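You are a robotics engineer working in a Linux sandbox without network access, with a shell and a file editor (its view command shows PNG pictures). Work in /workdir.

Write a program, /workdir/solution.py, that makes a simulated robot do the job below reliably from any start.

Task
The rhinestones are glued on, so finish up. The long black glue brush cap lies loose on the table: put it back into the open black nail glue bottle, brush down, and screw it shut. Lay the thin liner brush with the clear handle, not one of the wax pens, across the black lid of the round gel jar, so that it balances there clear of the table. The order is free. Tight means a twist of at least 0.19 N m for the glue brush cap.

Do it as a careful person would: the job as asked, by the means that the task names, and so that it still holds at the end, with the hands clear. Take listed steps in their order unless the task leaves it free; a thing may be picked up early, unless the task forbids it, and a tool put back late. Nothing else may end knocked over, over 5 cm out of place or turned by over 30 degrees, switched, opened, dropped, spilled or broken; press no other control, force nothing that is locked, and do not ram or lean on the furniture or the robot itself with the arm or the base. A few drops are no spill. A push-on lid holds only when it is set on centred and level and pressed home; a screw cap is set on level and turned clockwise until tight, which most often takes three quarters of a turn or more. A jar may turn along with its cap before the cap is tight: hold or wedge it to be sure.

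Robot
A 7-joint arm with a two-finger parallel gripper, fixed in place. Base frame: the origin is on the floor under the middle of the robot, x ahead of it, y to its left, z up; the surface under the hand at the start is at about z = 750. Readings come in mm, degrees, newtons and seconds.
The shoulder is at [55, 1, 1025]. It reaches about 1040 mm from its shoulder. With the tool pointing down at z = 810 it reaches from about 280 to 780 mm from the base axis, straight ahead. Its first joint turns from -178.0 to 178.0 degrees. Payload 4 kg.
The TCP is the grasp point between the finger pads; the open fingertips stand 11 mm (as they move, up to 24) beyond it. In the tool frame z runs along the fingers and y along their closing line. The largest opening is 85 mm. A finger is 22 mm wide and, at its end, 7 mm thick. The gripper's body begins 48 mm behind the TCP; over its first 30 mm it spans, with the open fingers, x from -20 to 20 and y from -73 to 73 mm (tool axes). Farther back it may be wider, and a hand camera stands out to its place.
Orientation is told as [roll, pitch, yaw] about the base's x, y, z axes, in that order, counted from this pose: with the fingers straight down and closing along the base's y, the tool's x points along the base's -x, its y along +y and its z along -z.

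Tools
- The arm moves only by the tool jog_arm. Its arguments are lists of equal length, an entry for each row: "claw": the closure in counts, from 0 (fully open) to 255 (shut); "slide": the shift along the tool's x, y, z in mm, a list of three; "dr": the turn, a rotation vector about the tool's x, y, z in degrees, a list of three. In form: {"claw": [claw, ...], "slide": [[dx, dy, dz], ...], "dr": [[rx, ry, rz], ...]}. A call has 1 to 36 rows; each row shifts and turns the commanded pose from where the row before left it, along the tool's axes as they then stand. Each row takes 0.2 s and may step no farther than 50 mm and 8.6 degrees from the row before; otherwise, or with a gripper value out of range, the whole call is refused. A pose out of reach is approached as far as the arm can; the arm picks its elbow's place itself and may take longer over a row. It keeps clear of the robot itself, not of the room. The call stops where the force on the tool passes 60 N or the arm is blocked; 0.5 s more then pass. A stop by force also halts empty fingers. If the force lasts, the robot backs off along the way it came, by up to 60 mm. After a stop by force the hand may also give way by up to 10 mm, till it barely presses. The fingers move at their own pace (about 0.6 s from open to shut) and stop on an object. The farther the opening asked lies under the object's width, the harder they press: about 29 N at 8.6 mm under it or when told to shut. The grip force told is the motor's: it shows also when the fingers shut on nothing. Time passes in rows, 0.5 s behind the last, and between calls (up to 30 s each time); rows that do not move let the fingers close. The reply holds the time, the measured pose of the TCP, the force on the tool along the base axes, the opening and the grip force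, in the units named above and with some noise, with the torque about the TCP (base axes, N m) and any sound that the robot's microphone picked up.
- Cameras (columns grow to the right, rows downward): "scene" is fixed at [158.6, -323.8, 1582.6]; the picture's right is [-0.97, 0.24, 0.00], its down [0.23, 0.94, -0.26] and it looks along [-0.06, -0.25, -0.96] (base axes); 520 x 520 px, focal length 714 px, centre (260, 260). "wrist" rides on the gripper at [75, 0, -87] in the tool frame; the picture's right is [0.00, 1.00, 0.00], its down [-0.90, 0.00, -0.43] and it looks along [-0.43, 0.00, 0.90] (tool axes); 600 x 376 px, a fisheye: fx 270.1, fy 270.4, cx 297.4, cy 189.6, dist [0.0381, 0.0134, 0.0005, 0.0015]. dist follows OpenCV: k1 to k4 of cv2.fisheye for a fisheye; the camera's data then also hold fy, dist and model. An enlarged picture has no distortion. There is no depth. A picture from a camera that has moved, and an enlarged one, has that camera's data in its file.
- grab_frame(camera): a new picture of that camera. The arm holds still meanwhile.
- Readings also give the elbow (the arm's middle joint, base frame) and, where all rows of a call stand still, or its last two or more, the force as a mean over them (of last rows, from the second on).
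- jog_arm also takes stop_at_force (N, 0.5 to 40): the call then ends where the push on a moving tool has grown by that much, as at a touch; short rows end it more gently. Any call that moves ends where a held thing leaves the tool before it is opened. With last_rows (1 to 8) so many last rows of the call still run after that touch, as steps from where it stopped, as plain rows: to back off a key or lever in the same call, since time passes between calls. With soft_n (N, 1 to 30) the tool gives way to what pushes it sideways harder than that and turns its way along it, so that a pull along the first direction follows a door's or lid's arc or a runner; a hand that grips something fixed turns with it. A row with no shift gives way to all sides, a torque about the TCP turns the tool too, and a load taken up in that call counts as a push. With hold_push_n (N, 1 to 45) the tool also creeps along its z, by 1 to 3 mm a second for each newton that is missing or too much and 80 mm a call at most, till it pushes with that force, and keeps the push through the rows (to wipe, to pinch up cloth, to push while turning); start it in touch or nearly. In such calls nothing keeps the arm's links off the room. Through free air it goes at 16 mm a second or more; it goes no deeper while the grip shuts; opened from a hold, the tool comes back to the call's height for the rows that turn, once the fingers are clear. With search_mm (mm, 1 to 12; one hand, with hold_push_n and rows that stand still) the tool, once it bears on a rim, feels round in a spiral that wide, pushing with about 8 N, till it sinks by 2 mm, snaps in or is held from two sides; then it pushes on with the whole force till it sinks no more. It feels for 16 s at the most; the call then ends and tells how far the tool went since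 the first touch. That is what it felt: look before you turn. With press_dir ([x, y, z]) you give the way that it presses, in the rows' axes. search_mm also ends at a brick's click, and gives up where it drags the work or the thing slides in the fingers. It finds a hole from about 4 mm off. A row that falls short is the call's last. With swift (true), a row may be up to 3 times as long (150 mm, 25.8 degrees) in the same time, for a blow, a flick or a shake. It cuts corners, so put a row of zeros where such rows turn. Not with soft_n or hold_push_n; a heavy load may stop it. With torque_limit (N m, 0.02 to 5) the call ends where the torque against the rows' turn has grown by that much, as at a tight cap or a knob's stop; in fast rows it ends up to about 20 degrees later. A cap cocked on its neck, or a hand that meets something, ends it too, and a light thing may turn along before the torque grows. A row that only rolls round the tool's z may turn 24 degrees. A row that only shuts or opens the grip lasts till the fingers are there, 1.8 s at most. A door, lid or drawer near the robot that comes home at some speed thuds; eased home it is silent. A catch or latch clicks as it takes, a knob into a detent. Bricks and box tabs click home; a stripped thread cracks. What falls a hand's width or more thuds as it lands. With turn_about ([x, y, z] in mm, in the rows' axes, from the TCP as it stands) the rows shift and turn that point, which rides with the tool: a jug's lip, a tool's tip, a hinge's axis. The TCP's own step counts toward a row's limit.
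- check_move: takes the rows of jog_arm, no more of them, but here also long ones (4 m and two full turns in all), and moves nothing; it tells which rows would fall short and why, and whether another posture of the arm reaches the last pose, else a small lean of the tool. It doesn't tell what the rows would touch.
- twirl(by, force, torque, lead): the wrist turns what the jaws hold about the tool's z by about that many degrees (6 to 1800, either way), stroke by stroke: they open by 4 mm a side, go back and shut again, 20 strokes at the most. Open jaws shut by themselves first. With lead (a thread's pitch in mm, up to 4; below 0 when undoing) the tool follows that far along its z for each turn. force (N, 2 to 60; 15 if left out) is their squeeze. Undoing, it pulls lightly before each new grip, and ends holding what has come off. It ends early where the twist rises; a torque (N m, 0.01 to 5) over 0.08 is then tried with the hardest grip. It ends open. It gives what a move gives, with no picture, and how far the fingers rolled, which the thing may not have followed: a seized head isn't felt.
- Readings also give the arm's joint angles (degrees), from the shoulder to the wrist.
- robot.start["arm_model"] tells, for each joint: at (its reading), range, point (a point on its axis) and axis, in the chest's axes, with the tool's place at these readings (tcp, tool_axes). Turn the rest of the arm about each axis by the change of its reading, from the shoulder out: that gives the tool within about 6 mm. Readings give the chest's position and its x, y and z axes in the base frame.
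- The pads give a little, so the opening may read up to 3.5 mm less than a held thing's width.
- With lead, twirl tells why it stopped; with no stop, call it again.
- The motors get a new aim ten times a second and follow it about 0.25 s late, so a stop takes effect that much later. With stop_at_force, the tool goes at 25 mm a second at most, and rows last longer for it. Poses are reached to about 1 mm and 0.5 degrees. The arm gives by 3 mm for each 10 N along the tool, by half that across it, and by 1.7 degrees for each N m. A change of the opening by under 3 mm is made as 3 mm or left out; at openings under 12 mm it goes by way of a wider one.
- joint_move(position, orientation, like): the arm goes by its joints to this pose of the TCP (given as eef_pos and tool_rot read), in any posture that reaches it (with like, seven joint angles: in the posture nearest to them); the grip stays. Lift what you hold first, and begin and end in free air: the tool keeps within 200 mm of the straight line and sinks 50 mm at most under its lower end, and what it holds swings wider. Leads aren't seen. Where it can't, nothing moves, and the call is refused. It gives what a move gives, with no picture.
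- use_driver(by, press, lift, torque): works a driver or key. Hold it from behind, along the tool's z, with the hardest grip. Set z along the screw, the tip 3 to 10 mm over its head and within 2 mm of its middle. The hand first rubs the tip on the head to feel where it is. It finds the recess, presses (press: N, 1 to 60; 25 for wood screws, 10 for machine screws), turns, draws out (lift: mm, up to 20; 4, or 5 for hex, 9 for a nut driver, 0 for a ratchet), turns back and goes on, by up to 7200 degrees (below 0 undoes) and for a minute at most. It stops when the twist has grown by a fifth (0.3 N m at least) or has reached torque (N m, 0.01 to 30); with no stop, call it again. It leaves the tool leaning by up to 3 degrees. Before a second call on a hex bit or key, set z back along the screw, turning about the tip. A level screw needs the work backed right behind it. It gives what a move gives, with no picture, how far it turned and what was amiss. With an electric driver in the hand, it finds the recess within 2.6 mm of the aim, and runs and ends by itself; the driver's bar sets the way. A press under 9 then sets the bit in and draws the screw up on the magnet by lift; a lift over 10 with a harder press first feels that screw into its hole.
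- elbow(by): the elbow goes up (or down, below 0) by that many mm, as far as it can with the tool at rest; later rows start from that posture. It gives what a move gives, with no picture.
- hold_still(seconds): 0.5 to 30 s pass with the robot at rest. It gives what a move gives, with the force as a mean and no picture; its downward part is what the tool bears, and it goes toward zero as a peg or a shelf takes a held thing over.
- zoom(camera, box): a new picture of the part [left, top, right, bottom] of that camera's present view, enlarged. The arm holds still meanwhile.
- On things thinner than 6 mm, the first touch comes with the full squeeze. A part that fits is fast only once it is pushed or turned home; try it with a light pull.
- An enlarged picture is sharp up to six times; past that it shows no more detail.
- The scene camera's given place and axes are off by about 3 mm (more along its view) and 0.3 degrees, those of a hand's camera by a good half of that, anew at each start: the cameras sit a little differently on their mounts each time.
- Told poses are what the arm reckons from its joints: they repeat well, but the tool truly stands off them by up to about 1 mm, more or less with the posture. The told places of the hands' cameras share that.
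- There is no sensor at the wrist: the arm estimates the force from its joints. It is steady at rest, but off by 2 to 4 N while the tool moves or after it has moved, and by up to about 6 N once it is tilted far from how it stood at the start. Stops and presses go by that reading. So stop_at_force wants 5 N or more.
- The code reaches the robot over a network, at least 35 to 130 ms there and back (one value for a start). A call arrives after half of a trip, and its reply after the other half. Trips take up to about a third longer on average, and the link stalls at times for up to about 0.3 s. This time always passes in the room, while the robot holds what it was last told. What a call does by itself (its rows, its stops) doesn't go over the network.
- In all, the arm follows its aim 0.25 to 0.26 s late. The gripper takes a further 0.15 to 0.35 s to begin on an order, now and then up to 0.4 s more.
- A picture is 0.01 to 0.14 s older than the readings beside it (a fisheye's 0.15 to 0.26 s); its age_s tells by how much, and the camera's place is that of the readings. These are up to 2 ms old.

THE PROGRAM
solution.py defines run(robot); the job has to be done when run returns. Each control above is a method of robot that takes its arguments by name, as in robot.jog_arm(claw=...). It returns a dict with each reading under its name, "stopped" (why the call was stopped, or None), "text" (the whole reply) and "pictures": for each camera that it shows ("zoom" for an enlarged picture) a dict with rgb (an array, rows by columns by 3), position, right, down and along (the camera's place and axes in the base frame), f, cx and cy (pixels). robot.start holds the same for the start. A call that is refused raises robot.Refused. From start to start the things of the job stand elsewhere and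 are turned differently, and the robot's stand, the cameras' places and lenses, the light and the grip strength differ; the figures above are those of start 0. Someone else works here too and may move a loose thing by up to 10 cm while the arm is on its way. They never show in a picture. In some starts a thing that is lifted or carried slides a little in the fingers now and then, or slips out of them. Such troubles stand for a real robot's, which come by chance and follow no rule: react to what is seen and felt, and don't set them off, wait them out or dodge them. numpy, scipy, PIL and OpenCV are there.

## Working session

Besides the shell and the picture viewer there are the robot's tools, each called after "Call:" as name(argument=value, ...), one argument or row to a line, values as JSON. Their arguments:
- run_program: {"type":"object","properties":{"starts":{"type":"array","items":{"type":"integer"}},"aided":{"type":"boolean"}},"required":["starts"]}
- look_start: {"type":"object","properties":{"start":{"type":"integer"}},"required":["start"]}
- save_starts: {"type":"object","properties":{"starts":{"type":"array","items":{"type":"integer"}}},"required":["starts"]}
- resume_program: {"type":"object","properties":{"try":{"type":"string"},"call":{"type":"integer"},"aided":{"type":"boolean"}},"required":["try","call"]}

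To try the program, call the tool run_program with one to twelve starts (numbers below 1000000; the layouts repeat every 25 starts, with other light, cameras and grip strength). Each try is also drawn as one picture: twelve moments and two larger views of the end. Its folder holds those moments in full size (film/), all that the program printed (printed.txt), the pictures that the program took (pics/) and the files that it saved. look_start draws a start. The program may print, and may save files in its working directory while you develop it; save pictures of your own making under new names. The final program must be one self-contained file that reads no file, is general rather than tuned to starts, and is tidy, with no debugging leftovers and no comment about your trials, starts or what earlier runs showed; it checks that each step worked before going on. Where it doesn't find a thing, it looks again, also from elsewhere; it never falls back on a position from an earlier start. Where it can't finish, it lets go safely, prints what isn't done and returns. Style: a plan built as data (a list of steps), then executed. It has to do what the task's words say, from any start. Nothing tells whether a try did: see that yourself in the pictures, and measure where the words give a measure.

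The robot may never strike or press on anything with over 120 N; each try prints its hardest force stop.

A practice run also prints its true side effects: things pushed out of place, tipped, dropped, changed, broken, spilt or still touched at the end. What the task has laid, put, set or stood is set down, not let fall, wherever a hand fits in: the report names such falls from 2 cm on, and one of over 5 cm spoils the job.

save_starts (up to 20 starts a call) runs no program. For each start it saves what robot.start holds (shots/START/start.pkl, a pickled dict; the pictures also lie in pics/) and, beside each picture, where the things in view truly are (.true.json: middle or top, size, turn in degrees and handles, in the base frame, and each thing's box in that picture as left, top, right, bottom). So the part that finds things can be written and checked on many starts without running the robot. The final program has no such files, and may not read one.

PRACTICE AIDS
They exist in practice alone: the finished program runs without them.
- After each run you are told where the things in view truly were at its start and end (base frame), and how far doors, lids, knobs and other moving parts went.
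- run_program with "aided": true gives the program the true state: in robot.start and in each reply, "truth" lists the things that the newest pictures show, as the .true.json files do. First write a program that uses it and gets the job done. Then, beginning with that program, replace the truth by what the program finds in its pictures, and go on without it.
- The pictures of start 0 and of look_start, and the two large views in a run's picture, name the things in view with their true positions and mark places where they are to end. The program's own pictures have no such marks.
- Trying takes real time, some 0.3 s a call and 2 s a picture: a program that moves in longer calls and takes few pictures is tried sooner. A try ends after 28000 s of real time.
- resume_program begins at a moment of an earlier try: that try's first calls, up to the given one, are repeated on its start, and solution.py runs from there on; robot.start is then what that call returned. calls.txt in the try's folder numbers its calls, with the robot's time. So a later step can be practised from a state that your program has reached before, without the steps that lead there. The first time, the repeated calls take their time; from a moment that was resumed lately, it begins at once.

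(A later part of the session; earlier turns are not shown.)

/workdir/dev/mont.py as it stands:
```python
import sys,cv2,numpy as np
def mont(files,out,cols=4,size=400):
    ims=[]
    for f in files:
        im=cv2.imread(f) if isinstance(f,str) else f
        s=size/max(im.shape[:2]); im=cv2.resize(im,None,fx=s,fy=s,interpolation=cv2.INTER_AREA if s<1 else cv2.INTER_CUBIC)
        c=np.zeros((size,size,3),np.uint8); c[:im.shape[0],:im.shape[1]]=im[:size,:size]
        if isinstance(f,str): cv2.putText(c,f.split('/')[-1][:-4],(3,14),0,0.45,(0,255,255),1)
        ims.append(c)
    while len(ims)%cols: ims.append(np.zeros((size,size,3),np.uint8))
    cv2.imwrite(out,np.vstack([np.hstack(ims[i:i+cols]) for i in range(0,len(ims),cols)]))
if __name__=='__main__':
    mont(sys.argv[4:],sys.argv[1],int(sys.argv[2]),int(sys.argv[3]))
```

Call:
run_program(
  starts=[100,101,102,103,104,105,106,107,108,109,110,111],
)

```text
start 100: the program ran to its end; ended at 310 s after 193 calls; force stops 0; side effects: none; picture: runs/035_start100/film.png
truly, at the start (base frame, mm): nail glue bottle middle [237.0, -559.0, 778.0], turned -118.0 degrees; liner brush middle [131.0, -574.0, 755.0], turned -67.0 degrees; gel jar lid middle [116.0, -646.0, 789.0], turned 0.0 degrees; direction slider middle [-140.0, -503.0, 825.0], slid to 0.0 (shut 0.0, open 14.0); primer brush cap middle [75.0, -533.0, 787.0], turned 8.0 degrees; drill power switch middle [-132.0, -543.0, 822.0], turned to -13.0 degrees (shut -13.0, open 13.0); primer bottle middle [75.0, -533.0, 774.0], turned 8.0 degrees; cotton swab middle [71.0, -486.0, 752.0], turned 102.0 degrees; speed dial middle [-191.0, -542.0, 826.0], turned to 0.0 degrees (shut 0.0, open 270.0); blue wax pen middle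 [56.0, -533.0, 756.0], turned 97.0 degrees; nail drill control box middle [-170.0, -525.0, 785.0], turned 0.0 degrees; builder gel jar middle [116.0, -646.0, 770.0], turned 0.0 degrees; coiled cord middle [161.0, -405.0, 678.0]; glue brush cap middle [280.0, -567.0, 759.0], turned 0.0 degrees; pearl wax pen middle [349.0, -480.0, 755.0], turned -67.0 degrees
truly, at the end (base frame, mm): nail glue bottle middle [233.0, -565.0, 778.0], turned -57.0 degrees; liner brush middle [119.0, -647.0, 800.0], turned -7.0 degrees; gel jar lid middle [116.0, -646.0, 789.0], turned 0.0 degrees; primer brush cap middle [75.0, -533.0, 787.0], turned 8.0 degrees; builder gel jar middle [116.0, -646.0, 770.0], turned 0.0 degrees; primer bottle middle [75.0, -533.0, 774.0], turned 8.0 degrees; glue brush cap middle [233.0, -565.0, 803.0], turned 55.0 degrees; blue wax pen middle [56.0, -533.0, 756.0], turned 97.0 degrees; cotton swab middle [71.0, -486.0, 752.0], turned 102.0 degrees; quilted arm rest middle [216.0, -792.0, 772.0]; drill power switch middle [-132.0, -543.0, 822.0], turned to -13.0 degrees (shut -13.0, open 13.0); direction slider middle [-140.0, -503.0, 825.0], slid to 0.0 (shut 0.0, open 14.0); nail drill control box middle [-170.0, -525.0, 785.0], turned 0.0 degrees; gel curing lamp middle [-180.0, -825.0, 800.0], turned 0.0 degrees; pearl wax pen middle [349.0, -480.0, 755.0], turned -67.0 degrees; coiled cord middle [161.0, -405.0, 678.0]
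truly, parts that move: direction slider slides from 0 (shut) to 14 (open) mm: 0 at the start, 0 to 0 on the way, 0 at the end; drill power switch turns from -13 (shut) to 13 (open) degrees: -13 at the start, -13 to -13 on the way, -13 at the end; speed dial turns from 0 (shut) to 270 (open) degrees: 0 at the start, 0 to 0 on the way, 0 at the end; dust collector switch turns from -13 (shut) to 13 (open) degrees: -13 at the start, -13 to -13 on the way, -13 at the end; sanding band turns from 0 (shut) to 360 (open) degrees: -0 at the start, -0 to -0 on the way, -0 at the end; ninety second button slides from 0 (shut) to 2 (open) mm: -0 at the start, -0 to -0 on the way, -0 at the end
193 Done.
193 cpu 28 calls 193

start 101: the program ran to its end; ended at 319 s after 195 calls; force stops 0; side effects: none; picture: runs/035_start101/film.png
truly, at the start (base frame, mm): nail glue bottle middle [431.0, -545.0, 778.0], turned -10.0 degrees; liner brush middle [463.0, -419.0, 755.0], turned -22.0 degrees; gel jar lid middle [503.0, -481.0, 789.0], turned 45.0 degrees; primer brush cap middle [394.0, -430.0, 787.0], turned 53.0 degrees; primer bottle middle [394.0, -430.0, 774.0], turned 53.0 degrees; cotton swab middle [359.0, -400.0, 752.0], turned 147.0 degrees; blue wax pen middle [381.0, -444.0, 756.0], turned 142.0 degrees; direction slider middle [221.0, -561.0, 825.0], slid to 0.0 (shut 0.0, open 14.0); drill power switch middle [256.0, -584.0, 822.0], turned to -13.0 degrees (shut -13.0, open 13.0); builder gel jar middle [503.0, -481.0, 770.0], turned 45.0 degrees; coiled cord middle [365.0, -279.0, 678.0]; glue brush cap middle [564.0, -309.0, 759.0], turned 45.0 degrees; speed dial middle [212.0, -624.0, 826.0], turned to 0.0 degrees (shut 0.0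, open 270.0); pearl wax pen middle [551.0, -199.0, 755.0], turned -22.0 degrees; nail drill control box middle [216.0, -598.0, 785.0], turned 45.0 degrees
truly, at the end (base frame, mm): nail glue bottle middle [435.0, -545.0, 778.0], turned 48.0 degrees; liner brush middle [506.0, -480.0, 800.0], turned 23.0 degrees; gel jar lid middle [503.0, -481.0, 789.0], turned 45.0 degrees; glue brush cap middle [435.0, -545.0, 803.0], turned 127.0 degrees; primer brush cap middle [394.0, -430.0, 787.0], turned 53.0 degrees; builder gel jar middle [503.0, -481.0, 770.0], turned 45.0 degrees; primer bottle middle [394.0, -430.0, 774.0], turned 53.0 degrees; blue wax pen middle [381.0, -444.0, 756.0], turned 142.0 degrees; cotton swab middle [359.0, -400.0, 752.0], turned 147.0 degrees; quilted arm rest middle [677.0, -514.0, 772.0]; drill power switch middle [256.0, -584.0, 822.0], turned to -13.0 degrees (shut -13.0, open 13.0); speed dial middle [212.0, -624.0, 826.0], turned to 0.0 degrees (shut 0.0, open 270.0); nail drill control box middle [216.0, -598.0, 785.0], turned 45.0 degrees; ninety second button middle [488.0, -827.0, 850.0], slid to -0.0 (shut 0.0, open 2.0); gel curing lamp middle [421.0, -817.0, 800.0], turned 45.0 degrees; pearl wax pen middle [551.0, -199.0, 755.0], turned -22.0 degrees
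truly, parts that move: direction slider slides from 0 (shut) to 14 (open) mm: 0 at the start, 0 to 0 on the way, 0 at the end; drill power switch turns from -13 (shut) to 13 (open) degrees: -13 at the start, -13 to -13 on the way, -13 at the end; speed dial turns from 0 (shut) to 270 (open) degrees: 0 at the start, 0 to 0 on the way, 0 at the end; ninety second button slides from 0 (shut) to 2 (open) mm: -0 at the start, -0 to -0 on the way, -0 at the end; sixty second button slides from 0 (shut) to 2 (open) mm: -0 at the start, -0 to -0 on the way, -0 at the end; thirty second button slides from 0 (shut) to 2 (open) mm: -0 at the start, -0 to -0 on the way, -0 at the end; dust collector switch turns from -13 (shut) to 13 (open) degrees: -13 at the start, -13 to -13 on the way, -13 at the end; sanding band turns from 0 (shut) to 360 (open) degrees: -0 at the start, -0 to -0 on the way, -0 at the end
195 Done.
195 cpu 28 calls 195

start 102: the program ran to its end; ended at 341 s after 211 calls; force stops 0; side effects: none; picture: runs/035_start102/film.png
truly, at the start (base frame, mm): nail glue bottle middle [4.0, -585.0, 778.0], turned 11.0 degrees; liner brush middle [79.0, -499.0, 755.0], turned 168.0 degrees; gel jar lid middle [16.0, -646.0, 789.0], turned 0.0 degrees; direction slider middle [-240.0, -503.0, 825.0], slid to 0.0 (shut 0.0, open 14.0); drill power switch middle [-232.0, -543.0, 822.0], turned to -13.0 degrees (shut -13.0, open 13.0); primer brush cap middle [-25.0, -533.0, 787.0], turned 8.0 degrees; speed dial middle [-291.0, -542.0, 826.0], turned to 0.0 degrees (shut 0.0, open 270.0); cotton swab middle [-29.0, -486.0, 752.0], turned 102.0 degrees; nail drill control box middle [-270.0, -525.0, 785.0], turned 0.0 degrees; primer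 bottle middle [-25.0, -533.0, 774.0], turned 8.0 degrees; blue wax pen middle [-44.0, -533.0, 756.0], turned 97.0 degrees
truly, at the end (base frame, mm): nail glue bottle middle [3.0, -588.0, 778.0], turned 73.0 degrees; liner brush middle [11.0, -644.0, 800.0], turned 153.0 degrees; gel jar lid middle [16.0, -646.0, 789.0], turned 0.0 degrees; glue brush cap middle [3.0, -588.0, 803.0], turned 25.0 degrees; primer brush cap middle [-25.0, -533.0, 787.0], turned 8.0 degrees; builder gel jar middle [16.0, -646.0, 770.0], turned 0.0 degrees; primer bottle middle [-25.0, -533.0, 774.0], turned 8.0 degrees; blue wax pen middle [-44.0, -533.0, 756.0], turned 97.0 degrees; cotton swab middle [-29.0, -486.0, 752.0], turned 102.0 degrees; quilted arm rest middle [116.0, -792.0, 772.0]; drill power switch middle [-232.0, -543.0, 822.0], turned to -13.0 degrees (shut -13.0, open 13.0); direction slider middle [-240.0, -503.0, 825.0], slid to 0.0 (shut 0.0, open 14.0); speed dial middle [-291.0, -542.0, 826.0], turned to 0.0 degrees (shut 0.0, open 270.0); nail drill control box middle [-270.0, -525.0, 785.0], turned 0.0 degrees; ninety second button middle [-240.0, -880.0, 850.0], slid to -0.0 (shut 0.0, open 2.0); gel curing lamp middle [-280.0, -825.0, 800.0], turned 0.0 degrees
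truly, parts that move: direction slider slides from 0 (shut) to 14 (open) mm: 0 at the start, 0 to 0 on the way, 0 at the end; drill power switch turns from -13 (shut) to 13 (open) degrees: -13 at the start, -13 to -13 on the way, -13 at the end; speed dial turns from 0 (shut) to 270 (open) degrees: 0 at the start, 0 to 0 on the way, 0 at the end; ninety second button slides from 0 (shut) to 2 (open) mm: -0 at the start, -0 to -0 on the way, -0 at the end; sixty second button slides from 0 (shut) to 2 (open) mm: -0 at the start, -0 to -0 on the way, -0 at the end; sanding band turns from 0 (shut) to 360 (open) degrees: -0 at the start, -0 to -0 on the way, -0 at the end
211 Done.
211 cpu 30 calls 211

start 103: the program ran to its end; ended at 322 s after 192 calls; force stops 0; side effects: none; picture: runs/035_start103/film.png
truly, at the start (base frame, mm): nail glue bottle middle [198.0, -598.0, 778.0], turned 167.0 degrees; liner brush middle [81.0, -524.0, 755.0], turned -67.0 degrees; gel jar lid middle [66.0, -596.0, 789.0], turned 0.0 degrees; primer brush cap middle [25.0, -483.0, 787.0], turned 8.0 degrees; drill power switch middle [-182.0, -493.0, 822.0], turned to -13.0 degrees (shut -13.0, open 13.0); direction slider middle [-190.0, -453.0, 825.0], slid to 0.0 (shut 0.0, open 14.0); primer bottle middle [25.0, -483.0, 774.0], turned 8.0 degrees; blue wax pen middle [6.0, -483.0, 756.0], turned 97.0 degrees; cotton swab middle [21.0, -436.0, 752.0], turned 102.0 degrees; speed dial middle [-241.0, -492.0, 826.0], turned to 0.0 degrees (shut 0.0, open 270.0); builder gel jar middle [66.0, -596.0, 770.0], turned 0.0 degrees; nail drill control box middle [-220.0, -475.0, 785.0], turned 0.0 degrees; glue brush cap middle [230.0, -517.0, 759.0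], turned 0.0 degrees; coiled cord middle [111.0, -355.0, 678.0]; pearl wax pen middle [299.0, -430.0, 755.0], turned -67.0 degrees; quilted arm rest middle [166.0, -742.0, 772.0]
truly, at the end (base frame, mm): nail glue bottle middle [195.0, -604.0, 778.0], turned -137.0 degrees; liner brush middle [71.0, -596.0, 800.0], turned -7.0 degrees; gel jar lid middle [66.0, -596.0, 789.0], turned 0.0 degrees; primer brush cap middle [25.0, -483.0, 787.0], turned 8.0 degrees; builder gel jar middle [66.0, -596.0, 770.0], turned 0.0 degrees; glue brush cap middle [195.0, -604.0, 803.0], turned 68.0 degrees; primer bottle middle [25.0, -483.0, 774.0], turned 8.0 degrees; blue wax pen middle [6.0, -483.0, 756.0], turned 97.0 degrees; cotton swab middle [21.0, -436.0, 752.0], turned 102.0 degrees; quilted arm rest middle [166.0, -742.0, 772.0]; drill power switch middle [-182.0, -493.0, 822.0], turned to -13.0 degrees (shut -13.0, open 13.0); direction slider middle [-190.0, -453.0, 825.0], slid to 0.0 (shut 0.0, open 14.0); nail drill control box middle [-220.0, -475.0, 785.0], turned 0.0 degrees; gel curing lamp middle [-230.0, -775.0, 800.0], turned 0.0 degrees; pearl wax pen middle [299.0, -430.0, 755.0], turned -67.0 degrees; coiled cord middle [111.0, -355.0, 678.0]
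truly, parts that move: drill power switch turns from -13 (shut) to 13 (open) degrees: -13 at the start, -13 to -13 on the way, -13 at the end; direction slider slides from 0 (shut) to 14 (open) mm: 0 at the start, 0 to 0 on the way, 0 at the end; speed dial turns from 0 (shut) to 270 (open) degrees: 0 at the start, 0 to 0 on the way, 0 at the end; ninety second button slides from 0 (shut) to 2 (open) mm: -0 at the start, -0 to -0 on the way, -0 at the end; sixty second button slides from 0 (shut) to 2 (open) mm: -0 at the start, -0 to -0 on the way, -0 at the end; thirty second button slides from 0 (shut) to 2 (open) mm: -0 at the start, -0 to -0 on the way, -0 at the end; sanding band turns from 0 (shut) to 360 (open) degrees: -0 at the start, -0 to -0 on the way, -0 at the end
192 Done.
192 cpu 29 calls 192

start 104: the program ran to its end; ended at 534 s after 354 calls; force stops 0; side effects: none; picture: runs/035_start104/film.png
truly, at the start (base frame, mm): nail glue bottle middle [327.0, -387.0, 778.0], turned -45.0 degrees; liner brush middle [463.0, -349.0, 755.0], turned -22.0 degrees; gel jar lid middle [503.0, -410.0, 789.0], turned 45.0 degrees; direction slider middle [221.0, -490.0, 825.0], slid to 0.0 (shut 0.0, open 14.0); drill power switch middle [255.0, -513.0, 822.0], turned to -13.0 degrees (shut -13.0, open 13.0); speed dial middle [212.0, -554.0, 826.0], turned to 0.0 degrees (shut 0.0, open 270.0); nail drill control box middle [216.0, -527.0, 785.0], turned 45.0 degrees; primer brush cap middle [394.0, -360.0, 787.0], turned 53.0 degrees; cotton swab middle [358.0, -329.0, 752.0], turned 147.0 degrees; primer bottle middle [394.0, -360.0, 774.0], turned 53.0 degrees; blue wax pen middle [381.0, -373.0, 756.0], turned 142.0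 degrees
truly, at the end (base frame, mm): nail glue bottle middle [329.0, -392.0, 778.0], turned 16.0 degrees; liner brush middle [507.0, -407.0, 800.0], turned 37.0 degrees; gel jar lid middle [503.0, -410.0, 789.0], turned 45.0 degrees; builder gel jar middle [503.0, -410.0, 770.0], turned 45.0 degrees; primer brush cap middle [394.0, -360.0, 787.0], turned 53.0 degrees; glue brush cap middle [329.0, -392.0, 803.0], turned 166.0 degrees; primer bottle middle [394.0, -360.0, 774.0], turned 53.0 degrees; blue wax pen middle [381.0, -373.0, 756.0], turned 142.0 degrees; quilted arm rest middle [677.0, -443.0, 772.0]; cotton swab middle [358.0, -329.0, 752.0], turned 147.0 degrees; drill power switch middle [255.0, -513.0, 822.0], turned to -13.0 degrees (shut -13.0, open 13.0); direction slider middle [221.0, -490.0, 825.0], slid to 0.0 (shut 0.0, open 14.0); speed dial middle [212.0, -554.0, 826.0], turned to 0.0 degrees (shut 0.0, open 270.0); nail drill control box middle [216.0, -527.0, 785.0], turned 45.0 degrees; gel curing lamp middle [421.0, -746.0, 800.0], turned 45.0 degrees; pearl wax pen middle [551.0, -128.0, 755.0], turned -22.0 degrees
truly, parts that move: direction slider slides from 0 (shut) to 14 (open) mm: 0 at the start, 0 to 0 on the way, 0 at the end; drill power switch turns from -13 (shut) to 13 (open) degrees: -13 at the start, -13 to -13 on the way, -13 at the end; speed dial turns from 0 (shut) to 270 (open) degrees: 0 at the start, 0 to 0 on the way, 0 at the end; ninety second button slides from 0 (shut) to 2 (open) mm: -0 at the start, -0 to -0 on the way, -0 at the end; sixty second button slides from 0 (shut) to 2 (open) mm: -0 at the start, -0 to -0 on the way, -0 at the end; thirty second button slides from 0 (shut) to 2 (open) mm: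 -0 at the start, -0 to -0 on the way, -0 at the end; sanding band turns from 0 (shut) to 360 (open) degrees: -0 at the start, -0 to -0 on the way, -0 at the end
136 set the cap on: the cap does not go onto the neck
354 Done.
354 cpu 41 calls 354

start 105: the program ran to its end; ended at 292 s after 178 calls; force stops 0; side effects: none; picture: runs/035_start105/film.png
truly, at the start (base frame, mm): nail glue bottle middle [656.0, -327.0, 778.0], turned 91.0 degrees; liner brush middle [427.0, -471.0, 755.0], turned 164.0 degrees; gel jar lid middle [574.0, -410.0, 789.0], turned 45.0 degrees; direction slider middle [292.0, -490.0, 825.0], slid to 0.0 (shut 0.0, open 14.0); drill power switch middle [326.0, -513.0, 822.0], turned to -13.0 degrees (shut -13.0, open 13.0); primer brush cap middle [465.0, -360.0, 787.0], turned 53.0 degrees; speed dial middle [283.0, -554.0, 826.0], turned to 0.0 degrees (shut 0.0, open 270.0); primer bottle middle [465.0, -360.0, 774.0], turned 53.0 degrees; cotton swab middle [429.0, -329.0, 752.0], turned 147.0 degrees; nail drill control box middle [286.0, -527.0, 785.0], turned 45.0 degrees; blue wax pen middle [451.0, -373.0, 756.0], turned 142.0 degrees; builder gel jar middle [574.0, -410.0, 770.0], turned 45.0 degrees; coiled cord middle [436.0, -208.0, 678.0]
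truly, at the end (base frame, mm): nail glue bottle middle [658.0, -326.0, 778.0], turned 31.0 degrees; liner brush middle [569.0, -412.0, 800.0], turned -150.0 degrees; gel jar lid middle [574.0, -410.0, 789.0], turned 45.0 degrees; primer brush cap middle [465.0, -360.0, 787.0], turned 53.0 degrees; builder gel jar middle [574.0, -410.0, 770.0], turned 45.0 degrees; glue brush cap middle [658.0, -326.0, 803.0], turned 12.0 degrees; primer bottle middle [465.0, -360.0, 774.0], turned 53.0 degrees; blue wax pen middle [451.0, -373.0, 756.0], turned 142.0 degrees; cotton swab middle [429.0, -329.0, 752.0], turned 147.0 degrees; quilted arm rest middle [748.0, -443.0, 772.0]; drill power switch middle [326.0, -513.0, 822.0], turned to -13.0 degrees (shut -13.0, open 13.0); speed dial middle [283.0, -554.0, 826.0], turned to 0.0 degrees (shut 0.0, open 270.0); nail drill control box middle [286.0, -527.0, 785.0], turned 45.0 degrees; ninety second button middle [558.0, -757.0, 850.0], slid to -0.0 (shut 0.0, open 2.0); gel curing lamp middle [491.0, -746.0, 800.0], turned 45.0 degrees; pearl wax pen middle [622.0, -128.0, 755.0], turned -22.0 degrees
truly, parts that move: direction slider slides from 0 (shut) to 14 (open) mm: 0 at the start, 0 to 0 on the way, 0 at the end; drill power switch turns from -13 (shut) to 13 (open) degrees: -13 at the start, -13 to -13 on the way, -13 at the end; speed dial turns from 0 (shut) to 270 (open) degrees: 0 at the start, 0 to 0 on the way, 0 at the end; ninety second button slides from 0 (shut) to 2 (open) mm: -0 at the start, -0 to -0 on the way, -0 at the end; sixty second button slides from 0 (shut) to 2 (open) mm: -0 at the start, -0 to -0 on the way, -0 at the end; thirty second button slides from 0 (shut) to 2 (open) mm: -0 at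 the start, -0 to -0 on the way, -0 at the end; dust collector switch turns from -13 (shut) to 13 (open) degrees: -13 at the start, -13 to -13 on the way, -13 at the end; sanding band turns from 0 (shut) to 360 (open) degrees: -0 at the start, -0 to -0 on the way, -0 at the end
178 Done.
178 cpu 27 calls 178

start 106: the program ran to its end; ended at 316 s after 181 calls; force stops 0; side effects: none; picture: runs/035_start106/film.png
truly, at the start (base frame, mm): nail glue bottle middle [300.0, -462.0, 778.0], turned 135.0 degrees; liner brush middle [407.0, -294.0, 755.0], turned -163.0 degrees; gel jar lid middle [432.0, -410.0, 789.0], turned 45.0 degrees; nail drill handpiece middle [610.0, 22.0, 766.0], turned 45.0 degrees; handpiece cradle middle [612.0, 25.0, 761.0], turned 45.0 degrees; pearl wax pen middle [480.0, -128.0, 755.0], turned -22.0 degrees; sanding band middle [669.0, 82.0, 766.0], turned to -0.0 degrees (shut 0.0, open 360.0); cherry brush cap middle [778.0, 49.0, 789.0], turned 31.0 degrees; paper towel middle [692.0, -183.0, 751.0], its own corners [[769.0, -159.0, 750.0], [768.0, -159.0, 751.0], [720.0, -258.0, 751.0], [720.0, -258.0, 750.0]], 53% lying open; glue brush cap middle [493.0, -239.0, 759.0], turned 45.0 degrees; cotton swab middle [757.0, -61.0, 752.0], turned 59.0 degrees; cotton swab middle [776.0, -69.0, 752.0], turned 40.0 degrees; cherry polish bottle middle [778.0, 49.0, 774.0], turned 31.0 degrees; cotton swab middle [785.0, -85.0, 752.0], turned 53.0 degrees; rose brush cap middle [819.0, 79.0, 789.0], turned 39.0 degrees; nail dust brush middle [838.0, -4.0, 792.0], turned 45.0 degrees
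truly, at the end (base frame, mm): nail glue bottle middle [299.0, -461.0, 778.0], turned -162.0 degrees; liner brush middle [428.0, -413.0, 800.0], turned -148.0 degrees; gel jar lid middle [432.0, -410.0, 789.0], turned 45.0 degrees; glue brush cap middle [299.0, -461.0, 803.0], turned 139.0 degrees; primer brush cap middle [324.0, -360.0, 787.0], turned 53.0 degrees; builder gel jar middle [432.0, -410.0, 770.0], turned 45.0 degrees; primer bottle middle [324.0, -360.0, 774.0], turned 53.0 degrees; blue wax pen middle [310.0, -373.0, 756.0], turned 142.0 degrees; cotton swab middle [288.0, -329.0, 752.0], turned 147.0 degrees; quilted arm rest middle [606.0, -443.0, 772.0]; drill power switch middle [185.0, -513.0, 822.0], turned to -13.0 degrees (shut -13.0, open 13.0); direction slider middle [151.0, -490.0, 825.0], slid to 0.0 (shut 0.0, open 14.0); speed dial middle [142.0, -554.0, 826.0], turned to 0.0 degrees (shut 0.0, open 270.0); nail drill control box middle [145.0, -527.0, 785.0], turned 45.0 degrees; ninety second button middle [417.0, -757.0, 850.0], slid to -0.0 (shut 0.0, open 2.0); gel curing lamp middle [350.0, -746.0, 800.0], turned 45.0 degrees
truly, parts that move: sanding band turns from 0 (shut) to 360 (open) degrees: -0 at the start, -0 to -0 on the way, -0 at the end; drill power switch turns from -13 (shut) to 13 (open) degrees: -13 at the start, -13 to -13 on the way, -13 at the end; direction slider slides from 0 (shut) to 14 (open) mm: 0 at the start, 0 to 0 on the way, 0 at the end; speed dial turns from 0 (shut) to 270 (open) degrees: 0 at the start, 0 to 0 on the way, 0 at the end; ninety second button slides from 0 (shut) to 2 (open) mm: -0 at the start, -0 to -0 on the way, -0 at the end
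181 Done.
181 cpu 28 calls 181

start 107: the program ran to its end; ended at 307 s after 187 calls; force stops 0; side effects: none; picture: runs/035_start107/film.png
truly, at the start (base frame, mm): nail glue bottle middle [193.0, -632.0, 778.0], turned -92.0 degrees; liner brush middle [146.0, -597.0, 755.0], turned 95.0 degrees; gel jar lid middle [66.0, -646.0, 789.0], turned 0.0 degrees; direction slider middle [-190.0, -503.0, 825.0], slid to 0.0 (shut 0.0, open 14.0); primer brush cap middle [25.0, -533.0, 787.0], turned 8.0 degrees; drill power switch middle [-182.0, -543.0, 822.0], turned to -13.0 degrees (shut -13.0, open 13.0); cotton swab middle [21.0, -486.0, 752.0], turned 102.0 degrees; speed dial middle [-241.0, -542.0, 826.0], turned to 0.0 degrees (shut 0.0, open 270.0); primer bottle middle [25.0, -533.0, 774.0], turned 8.0 degrees; blue wax pen middle [6.0, -533.0, 756.0], turned 97.0 degrees; nail drill control box middle [-220.0, -525.0, 785.0], turned 0.0 degrees; coiled cord middle [111.0, -405.0, 678.0]; builder gel jar middle [66.0, -646.0, 770.0], turned 0.0 degrees
truly, at the end (base frame, mm): nail glue bottle middle [194.0, -633.0, 778.0], turned -31.0 degrees; liner brush middle [60.0, -646.0, 800.0], turned 170.0 degrees; gel jar lid middle [66.0, -646.0, 789.0], turned 0.0 degrees; primer brush cap middle [25.0, -533.0, 787.0], turned 8.0 degrees; builder gel jar middle [66.0, -646.0, 770.0], turned 0.0 degrees; glue brush cap middle [194.0, -633.0, 803.0], turned 84.0 degrees; primer bottle middle [25.0, -533.0, 774.0], turned 8.0 degrees; blue wax pen middle [6.0, -533.0, 756.0], turned 97.0 degrees; cotton swab middle [21.0, -486.0, 752.0], turned 102.0 degrees; quilted arm rest middle [166.0, -792.0, 772.0]; drill power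 switch middle [-182.0, -543.0, 822.0], turned to -13.0 degrees (shut -13.0, open 13.0); direction slider middle [-190.0, -503.0, 825.0], slid to 0.0 (shut 0.0, open 14.0); nail drill control box middle [-220.0, -525.0, 785.0], turned 0.0 degrees; gel curing lamp middle [-230.0, -825.0, 800.0], turned 0.0 degrees; pearl wax pen middle [299.0, -480.0, 755.0], turned -67.0 degrees; coiled cord middle [111.0, -405.0, 678.0]
truly, parts that move: direction slider slides from 0 (shut) to 14 (open) mm: 0 at the start, 0 to 0 on the way, 0 at the end; drill power switch turns from -13 (shut) to 13 (open) degrees: -13 at the start, -13 to -13 on the way, -13 at the end; speed dial turns from 0 (shut) to 270 (open) degrees: 0 at the start, 0 to 0 on the way, 0 at the end; ninety second button slides from 0 (shut) to 2 (open) mm: -0 at the start, -0 to -0 on the way, -0 at the end; sixty second button slides from 0 (shut) to 2 (open) mm: -0 at the start, -0 to -0 on the way, -0 at the end; dust collector switch turns from -13 (shut) to 13 (open) degrees: -13 at the start, -13 to -13 on the way, -13 at the end; sanding band turns from 0 (shut) to 360 (open) degrees: -0 at the start, -0 to -0 on the way, -0 at the end
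187 Done.
187 cpu 28 calls 187

start 108: the program ran to its end; ended at 427 s after 258 calls; force stops 0; side effects: none; picture: runs/035_start108/film.png
truly, at the start (base frame, mm): nail glue bottle middle [345.0, -650.0, 778.0], turned -93.0 degrees; liner brush middle [131.0, -574.0, 755.0], turned -67.0 degrees; gel jar lid middle [116.0, -646.0, 789.0], turned 0.0 degrees; pearl wax pen middle [349.0, -480.0, 755.0], turned -67.0 degrees; primer brush cap middle [75.0, -533.0, 787.0], turned 8.0 degrees; glue brush cap middle [280.0, -567.0, 759.0], turned 0.0 degrees; cotton swab middle [71.0, -486.0, 752.0], turned 102.0 degrees; primer bottle middle [75.0, -533.0, 774.0], turned 8.0 degrees; blue wax pen middle [56.0, -533.0, 756.0], turned 97.0 degrees; coiled cord middle [161.0, -405.0, 678.0]; nail drill handpiece middle [547.0, -465.0, 766.0], turned 0.0 degrees
truly, at the end (base frame, mm): nail glue bottle middle [345.0, -618.0, 778.0], turned -32.0 degrees; liner brush middle [121.0, -646.0, 800.0], turned -7.0 degrees; gel jar lid middle [116.0, -646.0, 789.0], turned 0.0 degrees; primer brush cap middle [75.0, -533.0, 787.0], turned 8.0 degrees; builder gel jar middle [116.0, -646.0, 770.0], turned 0.0 degrees; primer bottle middle [75.0, -533.0, 774.0], turned 8.0 degrees; blue wax pen middle [56.0, -533.0, 756.0], turned 97.0 degrees; cotton swab middle [71.0, -486.0, 752.0], turned 102.0 degrees; quilted arm rest middle [216.0, -792.0, 772.0]; drill power switch middle [-132.0, -543.0, 822.0], turned to -13.0 degrees (shut -13.0, open 13.0); glue brush cap middle [345.0, -618.0, 803.0], turned 105.0 degrees; direction slider middle [-140.0, -503.0, 825.0], slid to 0.0 (shut 0.0, open 14.0); speed dial middle [-191.0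, -542.0, 826.0], turned to 0.0 degrees (shut 0.0, open 270.0); nail drill control box middle [-170.0, -525.0, 785.0], turned 0.0 degrees; gel curing lamp middle [-180.0, -825.0, 800.0], turned 0.0 degrees; pearl wax pen middle [349.0, -480.0, 755.0], turned -67.0 degrees
truly, parts that move: direction slider slides from 0 (shut) to 14 (open) mm: 0 at the start, 0 to 0 on the way, 0 at the end; drill power switch turns from -13 (shut) to 13 (open) degrees: -13 at the start, -13 to -13 on the way, -13 at the end; speed dial turns from 0 (shut) to 270 (open) degrees: 0 at the start, 0 to 0 on the way, 0 at the end; dust collector switch turns from -13 (shut) to 13 (open) degrees: -13 at the start, -13 to -13 on the way, -13 at the end; sanding band turns from 0 (shut) to 360 (open) degrees: -0 at the start, -0 to -0 on the way, -0 at the end; ninety second button slides from 0 (shut) to 2 (open) mm: -0 at the start, -0 to -0 on the way, -0 at the end
258 Done.
258 cpu 34 calls 258

start 109: the program ran to its end; ended at 318 s after 188 calls; force stops 0; side effects: none; picture: runs/035_start109/film.png
truly, at the start (base frame, mm): nail glue bottle middle [414.0, -344.0, 778.0], turned 55.0 degrees; liner brush middle [383.0, -542.0, 755.0], turned 32.0 degrees; gel jar lid middle [467.0, -446.0, 789.0], turned 45.0 degrees; nail drill handpiece middle [645.0, -13.0, 766.0], turned 45.0 degrees; handpiece cradle middle [647.0, -11.0, 761.0], turned 45.0 degrees; sanding band middle [705.0, 47.0, 766.0], turned to -0.0 degrees (shut 0.0, open 360.0); pearl wax pen middle [516.0, -163.0, 755.0], turned -22.0 degrees; cherry brush cap middle [813.0, 14.0, 789.0], turned 31.0 degrees; cherry polish bottle middle [813.0, 14.0, 774.0], turned 31.0 degrees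; rose brush cap middle [854.0, 44.0, 789.0], turned 39.0 degrees; cotton swab middle [792.0, -96.0, 752.0], turned 59.0 degrees; rose polish bottle middle [854.0, 44.0, 774.0], turned 39.0 degrees; cotton swab middle [812.0, -105.0, 752.0], turned 40.0 degrees; nail dust brush middle [873.0, -39.0, 792.0], turned 45.0 degrees; milk brush cap middle [884.0, 85.0, 789.0], turned 47.0 degrees; paper towel middle [728.0, -218.0, 751.0], its own corners [[804.0, -195.0, 750.0], [804.0, -194.0, 751.0], [755.0, -293.0, 751.0], [755.0, -293.0, 750.0]], 53% lying open
truly, at the end (base frame, mm): nail glue bottle middle [415.0, -348.0, 778.0], turned 116.0 degrees; liner brush middle [472.0, -443.0, 800.0], turned 32.0 degrees; gel jar lid middle [468.0, -446.0, 789.0], turned 45.0 degrees; glue brush cap middle [415.0, -348.0, 803.0], turned 72.0 degrees; primer brush cap middle [359.0, -395.0, 787.0], turned 53.0 degrees; builder gel jar middle [468.0, -446.0, 770.0], turned 45.0 degrees; primer bottle middle [359.0, -395.0, 774.0], turned 53.0 degrees; blue wax pen middle [345.0, -408.0, 756.0], turned 142.0 degrees; cotton swab middle [323.0, -364.0, 752.0], turned 147.0 degrees; quilted arm rest middle [642.0, -478.0, 772.0]; drill power switch middle [220.0, -548.0, 822.0], turned to -13.0 degrees (shut -13.0, open 13.0); direction slider middle [186.0, -525.0, 825.0], slid to 0.0 (shut 0.0, open 14.0); speed dial middle [177.0, -589.0, 826.0], turned to 0.0 degrees (shut 0.0, open 270.0); nail drill control box middle [180.0, -562.0, 785.0], turned 45.0 degrees; ninety second button middle [452.0, -792.0, 850.0], slid to -0.0 (shut 0.0, open 2.0); gel curing lamp middle [385.0, -781.0, 800.0], turned 45.0 degrees
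truly, parts that move: sanding band turns from 0 (shut) to 360 (open) degrees: -0 at the start, -0 to -0 on the way, -0 at the end; direction slider slides from 0 (shut) to 14 (open) mm: 0 at the start, 0 to 0 on the way, 0 at the end; drill power switch turns from -13 (shut) to 13 (open) degrees: -13 at the start, -13 to -13 on the way, -13 at the end; speed dial turns from 0 (shut) to 270 (open) degrees: 0 at the start, 0 to 0 on the way, 0 at the end; ninety second button slides from 0 (shut) to 2 (open) mm: -0 at the start, -0 to -0 on the way, -0 at the end
188 Done.
188 cpu 27 calls 188

start 110: the program ran to its end; ended at 306 s after 184 calls; force stops 0; side effects: none; picture: runs/035_start110/film.png
truly, at the start (base frame, mm): nail glue bottle middle [120.0, -501.0, 778.0], turned -83.0 degrees; liner brush middle [231.0, -599.0, 755.0], turned 85.0 degrees; gel jar lid middle [116.0, -646.0, 789.0], turned 0.0 degrees; direction slider middle [-140.0, -503.0, 825.0], slid to 0.0 (shut 0.0, open 14.0); speed dial middle [-191.0, -542.0, 826.0], turned to 0.0 degrees (shut 0.0, open 270.0); drill power switch middle [-132.0, -543.0, 822.0], turned to -13.0 degrees (shut -13.0, open 13.0); nail drill control box middle [-170.0, -525.0, 785.0], turned 0.0 degrees; primer brush cap middle [75.0, -533.0, 787.0], turned 8.0 degrees; blue wax pen middle [56.0, -533.0, 756.0], turned 97.0 degrees; cotton swab middle [71.0, -486.0, 752.0], turned 102.0 degrees; primer bottle middle [75.0, -533.0, 774.0], turned 8.0 degrees; nail drill control box cord middle [-450.0, -513.0, 761.0]; builder gel jar middle [116.0, -646.0, 770.0], turned 0.0 degrees; dust collector switch middle [-385.0, -750.0, 827.0], turned to -13.0 degrees (shut -13.0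, open 13.0)
truly, at the end (base frame, mm): nail glue bottle middle [122.0, -502.0, 778.0], turned -22.0 degrees; liner brush middle [120.0, -645.0, 800.0], turned -4.0 degrees; gel jar lid middle [116.0, -646.0, 789.0], turned 0.0 degrees; primer brush cap middle [75.0, -533.0, 787.0], turned 8.0 degrees; builder gel jar middle [116.0, -646.0, 770.0], turned 0.0 degrees; glue brush cap middle [122.0, -502.0, 803.0], turned 37.0 degrees; primer bottle middle [75.0, -533.0, 774.0], turned 8.0 degrees; blue wax pen middle [56.0, -533.0, 756.0], turned 97.0 degrees; cotton swab middle [71.0, -486.0, 752.0], turned 102.0 degrees; quilted arm rest middle [216.0, -792.0, 772.0]; drill power switch middle [-132.0, -543.0, 822.0], turned to -13.0 degrees (shut -13.0, open 13.0); direction slider middle [-140.0, -503.0, 825.0], slid to 0.0 (shut 0.0, open 14.0); speed dial middle [-191.0, -542.0, 826.0], turned to 0.0 degrees (shut 0.0, open 270.0); nail drill control box middle [-170.0, -525.0, 785.0], turned 0.0 degrees; gel curing lamp middle [-180.0, -825.0, 800.0], turned 0.0 degrees; pearl wax pen middle [349.0, -480.0, 755.0], turned -67.0 degrees
truly, parts that move: direction slider slides from 0 (shut) to 14 (open) mm: 0 at the start, 0 to 0 on the way, 0 at the end; speed dial turns from 0 (shut) to 270 (open) degrees: 0 at the start, 0 to 0 on the way, 0 at the end; drill power switch turns from -13 (shut) to 13 (open) degrees: -13 at the start, -13 to -13 on the way, -13 at the end; dust collector switch turns from -13 (shut) to 13 (open) degrees: -13 at the start, -13 to -13 on the way, -13 at the end; ninety second button slides from 0 (shut) to 2 (open) mm: -0 at the start, -0 to -0 on the way, -0 at the end; sixty second button slides from 0 (shut) to 2 (open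) mm: -0 at the start, -0 to -0 on the way, -0 at the end; thirty second button slides from 0 (shut) to 2 (open) mm: -0 at the start, -0 to -0 on the way, -0 at the end; sanding band turns from 0 (shut) to 360 (open) degrees: -0 at the start, -0 to -0 on the way, -0 at the end
184 Done.
184 cpu 27 calls 184

start 111: the program ran to its end; ended at 316 s after 191 calls; force stops 0; side effects: none; picture: runs/035_start111/film.png
truly, at the start (base frame, mm): nail glue bottle middle [290.0, -578.0, 778.0], turned -19.0 degrees; liner brush middle [125.0, -504.0, 755.0], turned -4.0 degrees; gel jar lid middle [66.0, -646.0, 789.0], turned 0.0 degrees; primer brush cap middle [25.0, -533.0, 787.0], turned 8.0 degrees; primer bottle middle [25.0, -533.0, 774.0], turned 8.0 degrees; cotton swab middle [21.0, -486.0, 752.0], turned 102.0 degrees; blue wax pen middle [6.0, -533.0, 756.0], turned 97.0 degrees; builder gel jar middle [66.0, -646.0, 770.0], turned 0.0 degrees; direction slider middle [-190.0, -503.0, 825.0], slid to 0.0 (shut 0.0, open 14.0); drill power switch middle [-182.0, -543.0, 822.0], turned to -13.0 degrees (shut -13.0, open 13.0); glue brush cap middle [230.0, -567.0, 759.0], turned 0.0 degrees; coiled cord middle [111.0, -405.0, 678.0]; pearl wax pen middle [299.0, -480.0, 755.0], turned -67.0 degrees; speed dial middle [-241.0, -542.0, 826.0], turned to 0.0 degrees (shut 0.0, open 270.0); nail drill control box middle [-220.0, -525.0, 785.0], turned 0.0 degrees; quilted arm rest middle [166.0, -792.0, 772.0]
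truly, at the end (base frame, mm): nail glue bottle middle [288.0, -585.0, 778.0], turned 39.0 degrees; liner brush middle [69.0, -646.0, 800.0], turned -4.0 degrees; gel jar lid middle [66.0, -646.0, 789.0], turned 0.0 degrees; primer brush cap middle [25.0, -533.0, 787.0], turned 8.0 degrees; builder gel jar middle [66.0, -646.0, 770.0], turned 0.0 degrees; primer bottle middle [25.0, -533.0, 774.0], turned 8.0 degrees; blue wax pen middle [6.0, -533.0, 756.0], turned 97.0 degrees; cotton swab middle [21.0, -486.0, 752.0], turned 102.0 degrees; quilted arm rest middle [166.0, -792.0, 772.0]; drill power switch middle [-182.0, -543.0, 822.0], turned to -13.0 degrees (shut -13.0, open 13.0); glue brush cap middle [288.0, -585.0, 803.0], turned 109.0 degrees; direction slider middle [-190.0, -503.0, 825.0], slid to 0.0 (shut 0.0, open 14.0); speed dial middle [-241.0, -542.0, 826.0], turned to 0.0 degrees (shut 0.0, open 270.0); nail drill control box middle [-220.0, -525.0, 785.0], turned 0.0 degrees; gel curing lamp middle [-230.0, -825.0, 800.0], turned 0.0 degrees; pearl wax pen middle [299.0, -480.0, 755.0], turned -67.0 degrees
truly, parts that move: direction slider slides from 0 (shut) to 14 (open) mm: 0 at the start, 0 to 0 on the way, 0 at the end; drill power switch turns from -13 (shut) to 13 (open) degrees: -13 at the start, -13 to -13 on the way, -13 at the end; speed dial turns from 0 (shut) to 270 (open) degrees: 0 at the start, 0 to 0 on the way, 0 at the end; dust collector switch turns from -13 (shut) to 13 (open) degrees: -13 at the start, -13 to -13 on the way, -13 at the end; sanding band turns from 0 (shut) to 360 (open) degrees: -0 at the start, -0 to -0 on the way, -0 at the end
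191 Done.
191 cpu 27 calls 191
```

```bash
cd /workdir/runs; grep -E "held|peck|lifted|miss|bottle in|##|!|cap grip|hover| bottle [0-9]" 035_start104/log.txt | cut -c1-130; for s in 100 101 102 103 105 106 107 108 109 110 111; do echo -n "$s: "; grep -cE " peck " 035_start$s/log.txt | tr '\n' ' '; grep -E "pressed|tight " 035_start$s/log.txt | cut -c4-60 | tr '\n' ' '; echo; done
```

```text
 23 bottle 328.71 -387.10 [0.66 1.44 -0.61] 
 26 cap grip 13 15.00 5.52 
 48 hover [-13.00 47.00 2.00 113.00 -106.00 -78.00 20.00] 
 49 held 0.75 1 [-2.50 -0.36 3.27] [-3.08 -0.20 1.00] 18.10 
 51 held 0.75 1 [0.08 0.05 -0.16] [0.13 0.15 0.04] 18.10 
 51 bottle in view 0.54 [-1.09 0.07] 
 53 peck [0.00 0.00] 2.10 [-0.35 -0.44] 
 54 bottle in view 0.69 [-0.08 -0.11] 
 56 lifted -0.79 0.70 
 58 held 0.71 1 [-0.30 0.08 0.44] [-0.38 -0.03 0.10] 18.10 
 58 miss [0.34 1.09] 
 60 peck [0 -1] 2.21 [0.03 -1.25] 
 61 bottle in view 0.66 [-0.05 0.06] 
 63 lifted -0.48 0.70 
 65 held 0.71 1 [0.23 0.01 -0.24] [0.27 -0.09 -0.10] 18.10 
 65 miss [0.67 -0.13] 
 67 peck [-1 -1] 2.56 [-0.84 -1.34] 
 68 bottle in view 0.65 [0.19 -0.09] 
 70 lifted 0.29 0.58 
 72 held 0.74 1 [0.07 0.04 -0.23] [0.08 0.01 -0.19] 18.10 
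 72 miss [-0.51 -0.05] 
 74 peck [-1 0] 2.31 [-0.70 -0.31] 
 75 bottle in view 0.71 [0.16 0.18] 
 77 lifted 0.89 0.53 
 79 held 0.71 1 [-0.11 -0.01 0.23] [-0.13 -0.01 0.15] 18.10 
 79 miss [-0.35 0.67] 
 81 peck [-1 -2] 2.31 [-1.16 -1.77] 
 82 bottle in view 0.70 [-0.36 -0.29] 
 84 lifted -0.58 0.72 
 86 held 0.71 1 [-0.12 -0.05 -0.00] [-0.15 0.11 -0.12] 18.10 
 86 miss [-0.25 -0.09] 
 88 peck [0 -2] 2.20 [0.33 -2.22] 
 89 bottle in view 0.66 [-0.00 -0.06] 
 91 lifted -0.02 0.68 
 93 held 0.73 1 [0.12 -0.07 -0.03] [0.13 -0.18 -0.00] 18.10 
 93 miss [0.98 -1.02] 
 95 peck [-2 -1] 2.32 [-1.88 -1.62] 
 96 bottle in view 0.70 [-0.03 -0.04] 
 98 lifted 0.78 0.70 
100 held 0.74 1 [0.04 -0.02 -0.00] [0.06 -0.07 0.05] 18.10 
100 miss [-1.30 -0.45] 
102 peck [-1 -1] 1.96 [-0.72 -1.64] 
103 bottle in view 0.65 [-0.01 -0.34] 
105 lifted -1.03 0.29 
107 held 0.72 1 [-0.03 -0.01 0.05] [-0.05 0.05 -0.03] 18.10 
107 miss [-0.10 0.16] 
109 peck [-2 0] 2.52 [-1.28 -0.30] 
110 bottle in view 0.70 [-0.15 0.18] 
112 lifted -0.32 0.42 
114 held 0.72 1 [-0.16 -0.01 0.17] [-0.20 -0.06 -0.01] 18.10 
114 miss [-0.58 0.69] 
116 peck [-2 -2] 2.13 [-0.92 -2.21] 
117 bottle in view 0.66 [0.24 0.18] 
119 lifted -0.35 0.71 
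121 held 0.75 1 [0.11 0.21 -0.22] [0.13 0.24 -0.13] 18.10 
121 miss [-0.77 -0.94] 
123 peck [-2 -1] 2.49 [-1.60 -1.87] 
124 bottle in view 0.68 [-0.29 -0.31] 
126 lifted -1.31 0.36 
128 held 0.75 1 [0.18 -0.02 -0.11] [0.19 -0.07 -0.04] 18.10 
128 miss [-0.82 -0.55] 
130 peck [-1 0] 2.49 [0.19 -1.64] 
131 bottle in view 0.67 [0.29 -0.14] 
133 lifted 0.11 0.53 
135 held 0.75 1 [-0.06 -0.15 0.03] [-0.09 -0.22 -0.09] 18.10 
135 miss [0.60 -0.38] 
136 ## set the cap on: the cap does not go onto the neck 
178 bottle 328.45 -388.09 [-0.12 -0.05 -0.38] 
181 cap grip 13 20.00 6.25 
204 hover [-96.00 40.00 0.00 124.00 96.00 -71.00 -17.00] 
205 held 0.72 1 [-2.19 -0.12 1.36] [-2.60 -0.60 0.21] 18.10 
207 held 0.72 1 [0.20 0.21 -0.34] [0.26 0.07 -0.15] 18.10 
207 bottle in view 0.69 [0.04 0.42] 
209 peck [0.00 0.00] 3.34 [0.44 0.10] 
210 bottle in view 0.65 [-0.24 -0.38] 
212 lifted -1.14 0.26 
214 held 0.67 1 [-0.15 -0.31 0.43] [-0.23 0.09 0.22] 18.10 
214 miss [0.18 0.59] 
216 peck [0 -1] 3.26 [1.51 -0.17] 
217 bottle in view 0.67 [-0.14 0.33] 
219 lifted 0.90 0.69 
221 held 0.68 1 [0.27 0.18 -0.48] [0.38 0.08 -0.18] 18.10 
221 miss [1.05 -0.57] 
223 peck [-1 -1] -0.33 [-0.54 -0.43] 
224 bottle in view 0.63 [-0.02 -0.55] 
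226 lifted 7.32 0.52 
303    ! [] stopped in row 3: the torque grew by the amount asked; the c 
354 ## Done. 
354 ## cpu 41 calls 354 
100: 2  pressed 0.70 46.40 [0.58 -0.47 23.46] 590.70   tight True 0.90 46.70 [0.58 -0.57 24.46]  
101: 1  pressed 0.50 36.10 [0.84 -0.44 21.89] 662.26   tight True 2.60 37.40 [1.34 0.06 22.89]  
102: 4  pressed 0.40 45.60 [0.17 -0.85 22.60] 591.16   tight True 1.30 46.40 [0.67 -0.35 23.10]  
103: 2  pressed 0.50 44.80 [0.08 -0.54 23.16] 616.33   tight True 8.00 43.70 [0.68 -1.54 23.66]  
105: 1  pressed -0.50 39.40 [0.88 -0.13 22.82] 679.78   tight True 1.20 38.60 [0.58 -0.33 23.42]  
106: 1  pressed 0.70 45.90 [0.74 -0.67 22.70] 518.65   tight True 0.80 46.60 [-0.46 -0.87 23.70]  
107: 1  pressed -0.10 41.30 [0.07 -0.59 22.60] 647.83   tight True 1.80 41.20 [0.87 -0.09 23.50]  
108: 2  pressed 2.00 40.90 [0.46 -0.75 23.27] 680.90   tight True 1.00 39.30 [0.56 -0.15 23.97]  
109: 2  pressed -0.30 45.80 [0.93 -0.60 22.80] 496.74   tight True 1.30 45.90 [0.63 -1.00 23.50]  
110: 1  pressed -0.10 46.10 [0.05 -0.44 22.46] 507.38   tight True 2.30 47.90 [0.05 -0.74 23.16]  
111: 1  pressed -1.00 42.80 [0.58 -0.67 22.01] 627.35   tight True 1.90 41.30 [0.58 -0.87 22.51]  
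```

Call:
run_program(
  starts=[104],
  aided=true,
)

```text
start 104: the program ran to its end; ended at 297 s after 182 calls; force stops 0; side effects: none; picture: runs/036_start104/film.png
truly, at the start (base frame, mm): nail glue bottle middle [327.0, -387.0, 778.0], turned -45.0 degrees; liner brush middle [463.0, -349.0, 755.0], turned -22.0 degrees; gel jar lid middle [503.0, -410.0, 789.0], turned 45.0 degrees; direction slider middle [221.0, -490.0, 825.0], slid to 0.0 (shut 0.0, open 14.0); drill power switch middle [255.0, -513.0, 822.0], turned to -13.0 degrees (shut -13.0, open 13.0); speed dial middle [212.0, -554.0, 826.0], turned to 0.0 degrees (shut 0.0, open 270.0); nail drill control box middle [216.0, -527.0, 785.0], turned 45.0 degrees; primer brush cap middle [394.0, -360.0, 787.0], turned 53.0 degrees; cotton swab middle [358.0, -329.0, 752.0], turned 147.0 degrees; primer bottle middle [394.0, -360.0, 774.0], turned 53.0 degrees; blue wax pen middle [381.0, -373.0, 756.0], turned 142.0 degrees
truly, at the end (base frame, mm): nail glue bottle middle [329.0, -385.0, 778.0], turned 18.0 degrees; liner brush middle [506.0, -407.0, 800.0], turned 38.0 degrees; gel jar lid middle [503.0, -410.0, 789.0], turned 45.0 degrees; primer brush cap middle [394.0, -360.0, 787.0], turned 53.0 degrees; builder gel jar middle [503.0, -410.0, 770.0], turned 45.0 degrees; glue brush cap middle [329.0, -385.0, 803.0], turned 48.0 degrees; primer bottle middle [394.0, -360.0, 774.0], turned 53.0 degrees; blue wax pen middle [381.0, -373.0, 756.0], turned 142.0 degrees; cotton swab middle [358.0, -329.0, 752.0], turned 147.0 degrees; quilted arm rest middle [677.0, -443.0, 772.0]; drill power switch middle [255.0, -513.0, 822.0], turned to -13.0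 degrees (shut -13.0, open 13.0); direction slider middle [221.0, -490.0, 825.0], slid to 0.0 (shut 0.0, open 14.0); nail drill control box middle [216.0, -527.0, 785.0], turned 45.0 degrees; gel curing lamp middle [421.0, -746.0, 800.0], turned 45.0 degrees; pearl wax pen middle [551.0, -128.0, 755.0], turned -22.0 degrees; coiled cord middle [365.0, -208.0, 678.0]
truly, parts that move: direction slider slides from 0 (shut) to 14 (open) mm: 0 at the start, 0 to 0 on the way, 0 at the end; drill power switch turns from -13 (shut) to 13 (open) degrees: -13 at the start, -13 to -13 on the way, -13 at the end; speed dial turns from 0 (shut) to 270 (open) degrees: 0 at the start, 0 to 0 on the way, 0 at the end; ninety second button slides from 0 (shut) to 2 (open) mm: -0 at the start, -0 to -0 on the way, -0 at the end; sixty second button slides from 0 (shut) to 2 (open) mm: -0 at the start, -0 to -0 on the way, -0 at the end; thirty second button slides from 0 (shut) to 2 (open) mm: -0 at the start, -0 to -0 on the way, -0 at the end; sanding band turns from 0 (shut) to 360 (open) degrees: -0 at the start, -0 to -0 on the way, -0 at the end
182 Done.
182 cpu 25 calls 182
```

```bash
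cd /workdir/runs; grep -E "held|peck|lifted|miss|bottle in|##|!|cap grip|hover| bottle [0-9]" 036_start104/log.txt | cut -c1-150 | head -60; ls 035_start104/dbg* | head -12; cd ../dev; python3 mont.py m.png 3 420 $(ls ../runs/035_start104/dbg* | head -6)
```

```text
 23 bottle 328.54 -387.21 [0.53 1.35 -1.12] 
 26 cap grip 13 15.00 5.47 
 49 hover [-13.00 47.00 2.00 113.00 -106.00 -78.00 20.00] 
 50 held 0.75 1 [-1.49 -0.09 1.76] [-1.93 -0.22 0.08] 18.10  C[329, -387, 894]t0 B[327, -387]y-45t0 rel21
 52 held 0.75 1 [-0.33 -0.20 0.16] [-0.39 0.06 -0.09] 18.10  C[328, -387, 861]t1 B[327, -387]y-45t0 rel22
 52 bottle in view 0.59 [-0.64 0.53] 
 54 peck [0.00 0.00] -1.27 [-0.44 -0.89] 
 55 bottle in view 0.68 [-0.45 -1.12]  C[327, -387, 810]t1 B[327, -388]y-45t1 rel22
 57 lifted 6.12 0.66  C[327, -387, 817]t1 B[327, -388]y-45t1 rel22
131    ! [] stopped in row 3: the torque grew by the amount asked; the c 
182 ## Done. 
182 ## cpu 25 calls 182 
035_start104/dbg_049_1.png
035_start104/dbg_051_2.png
035_start104/dbg_051_3.png
035_start104/dbg_054_4.png
035_start104/dbg_056_5.png
035_start104/dbg_058_6.png
035_start104/dbg_061_7.png
035_start104/dbg_063_8.png
035_start104/dbg_065_9.png
035_start104/dbg_068_10.png
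035_start104/dbg_070_11.png
035_start104/dbg_072_12.png
```

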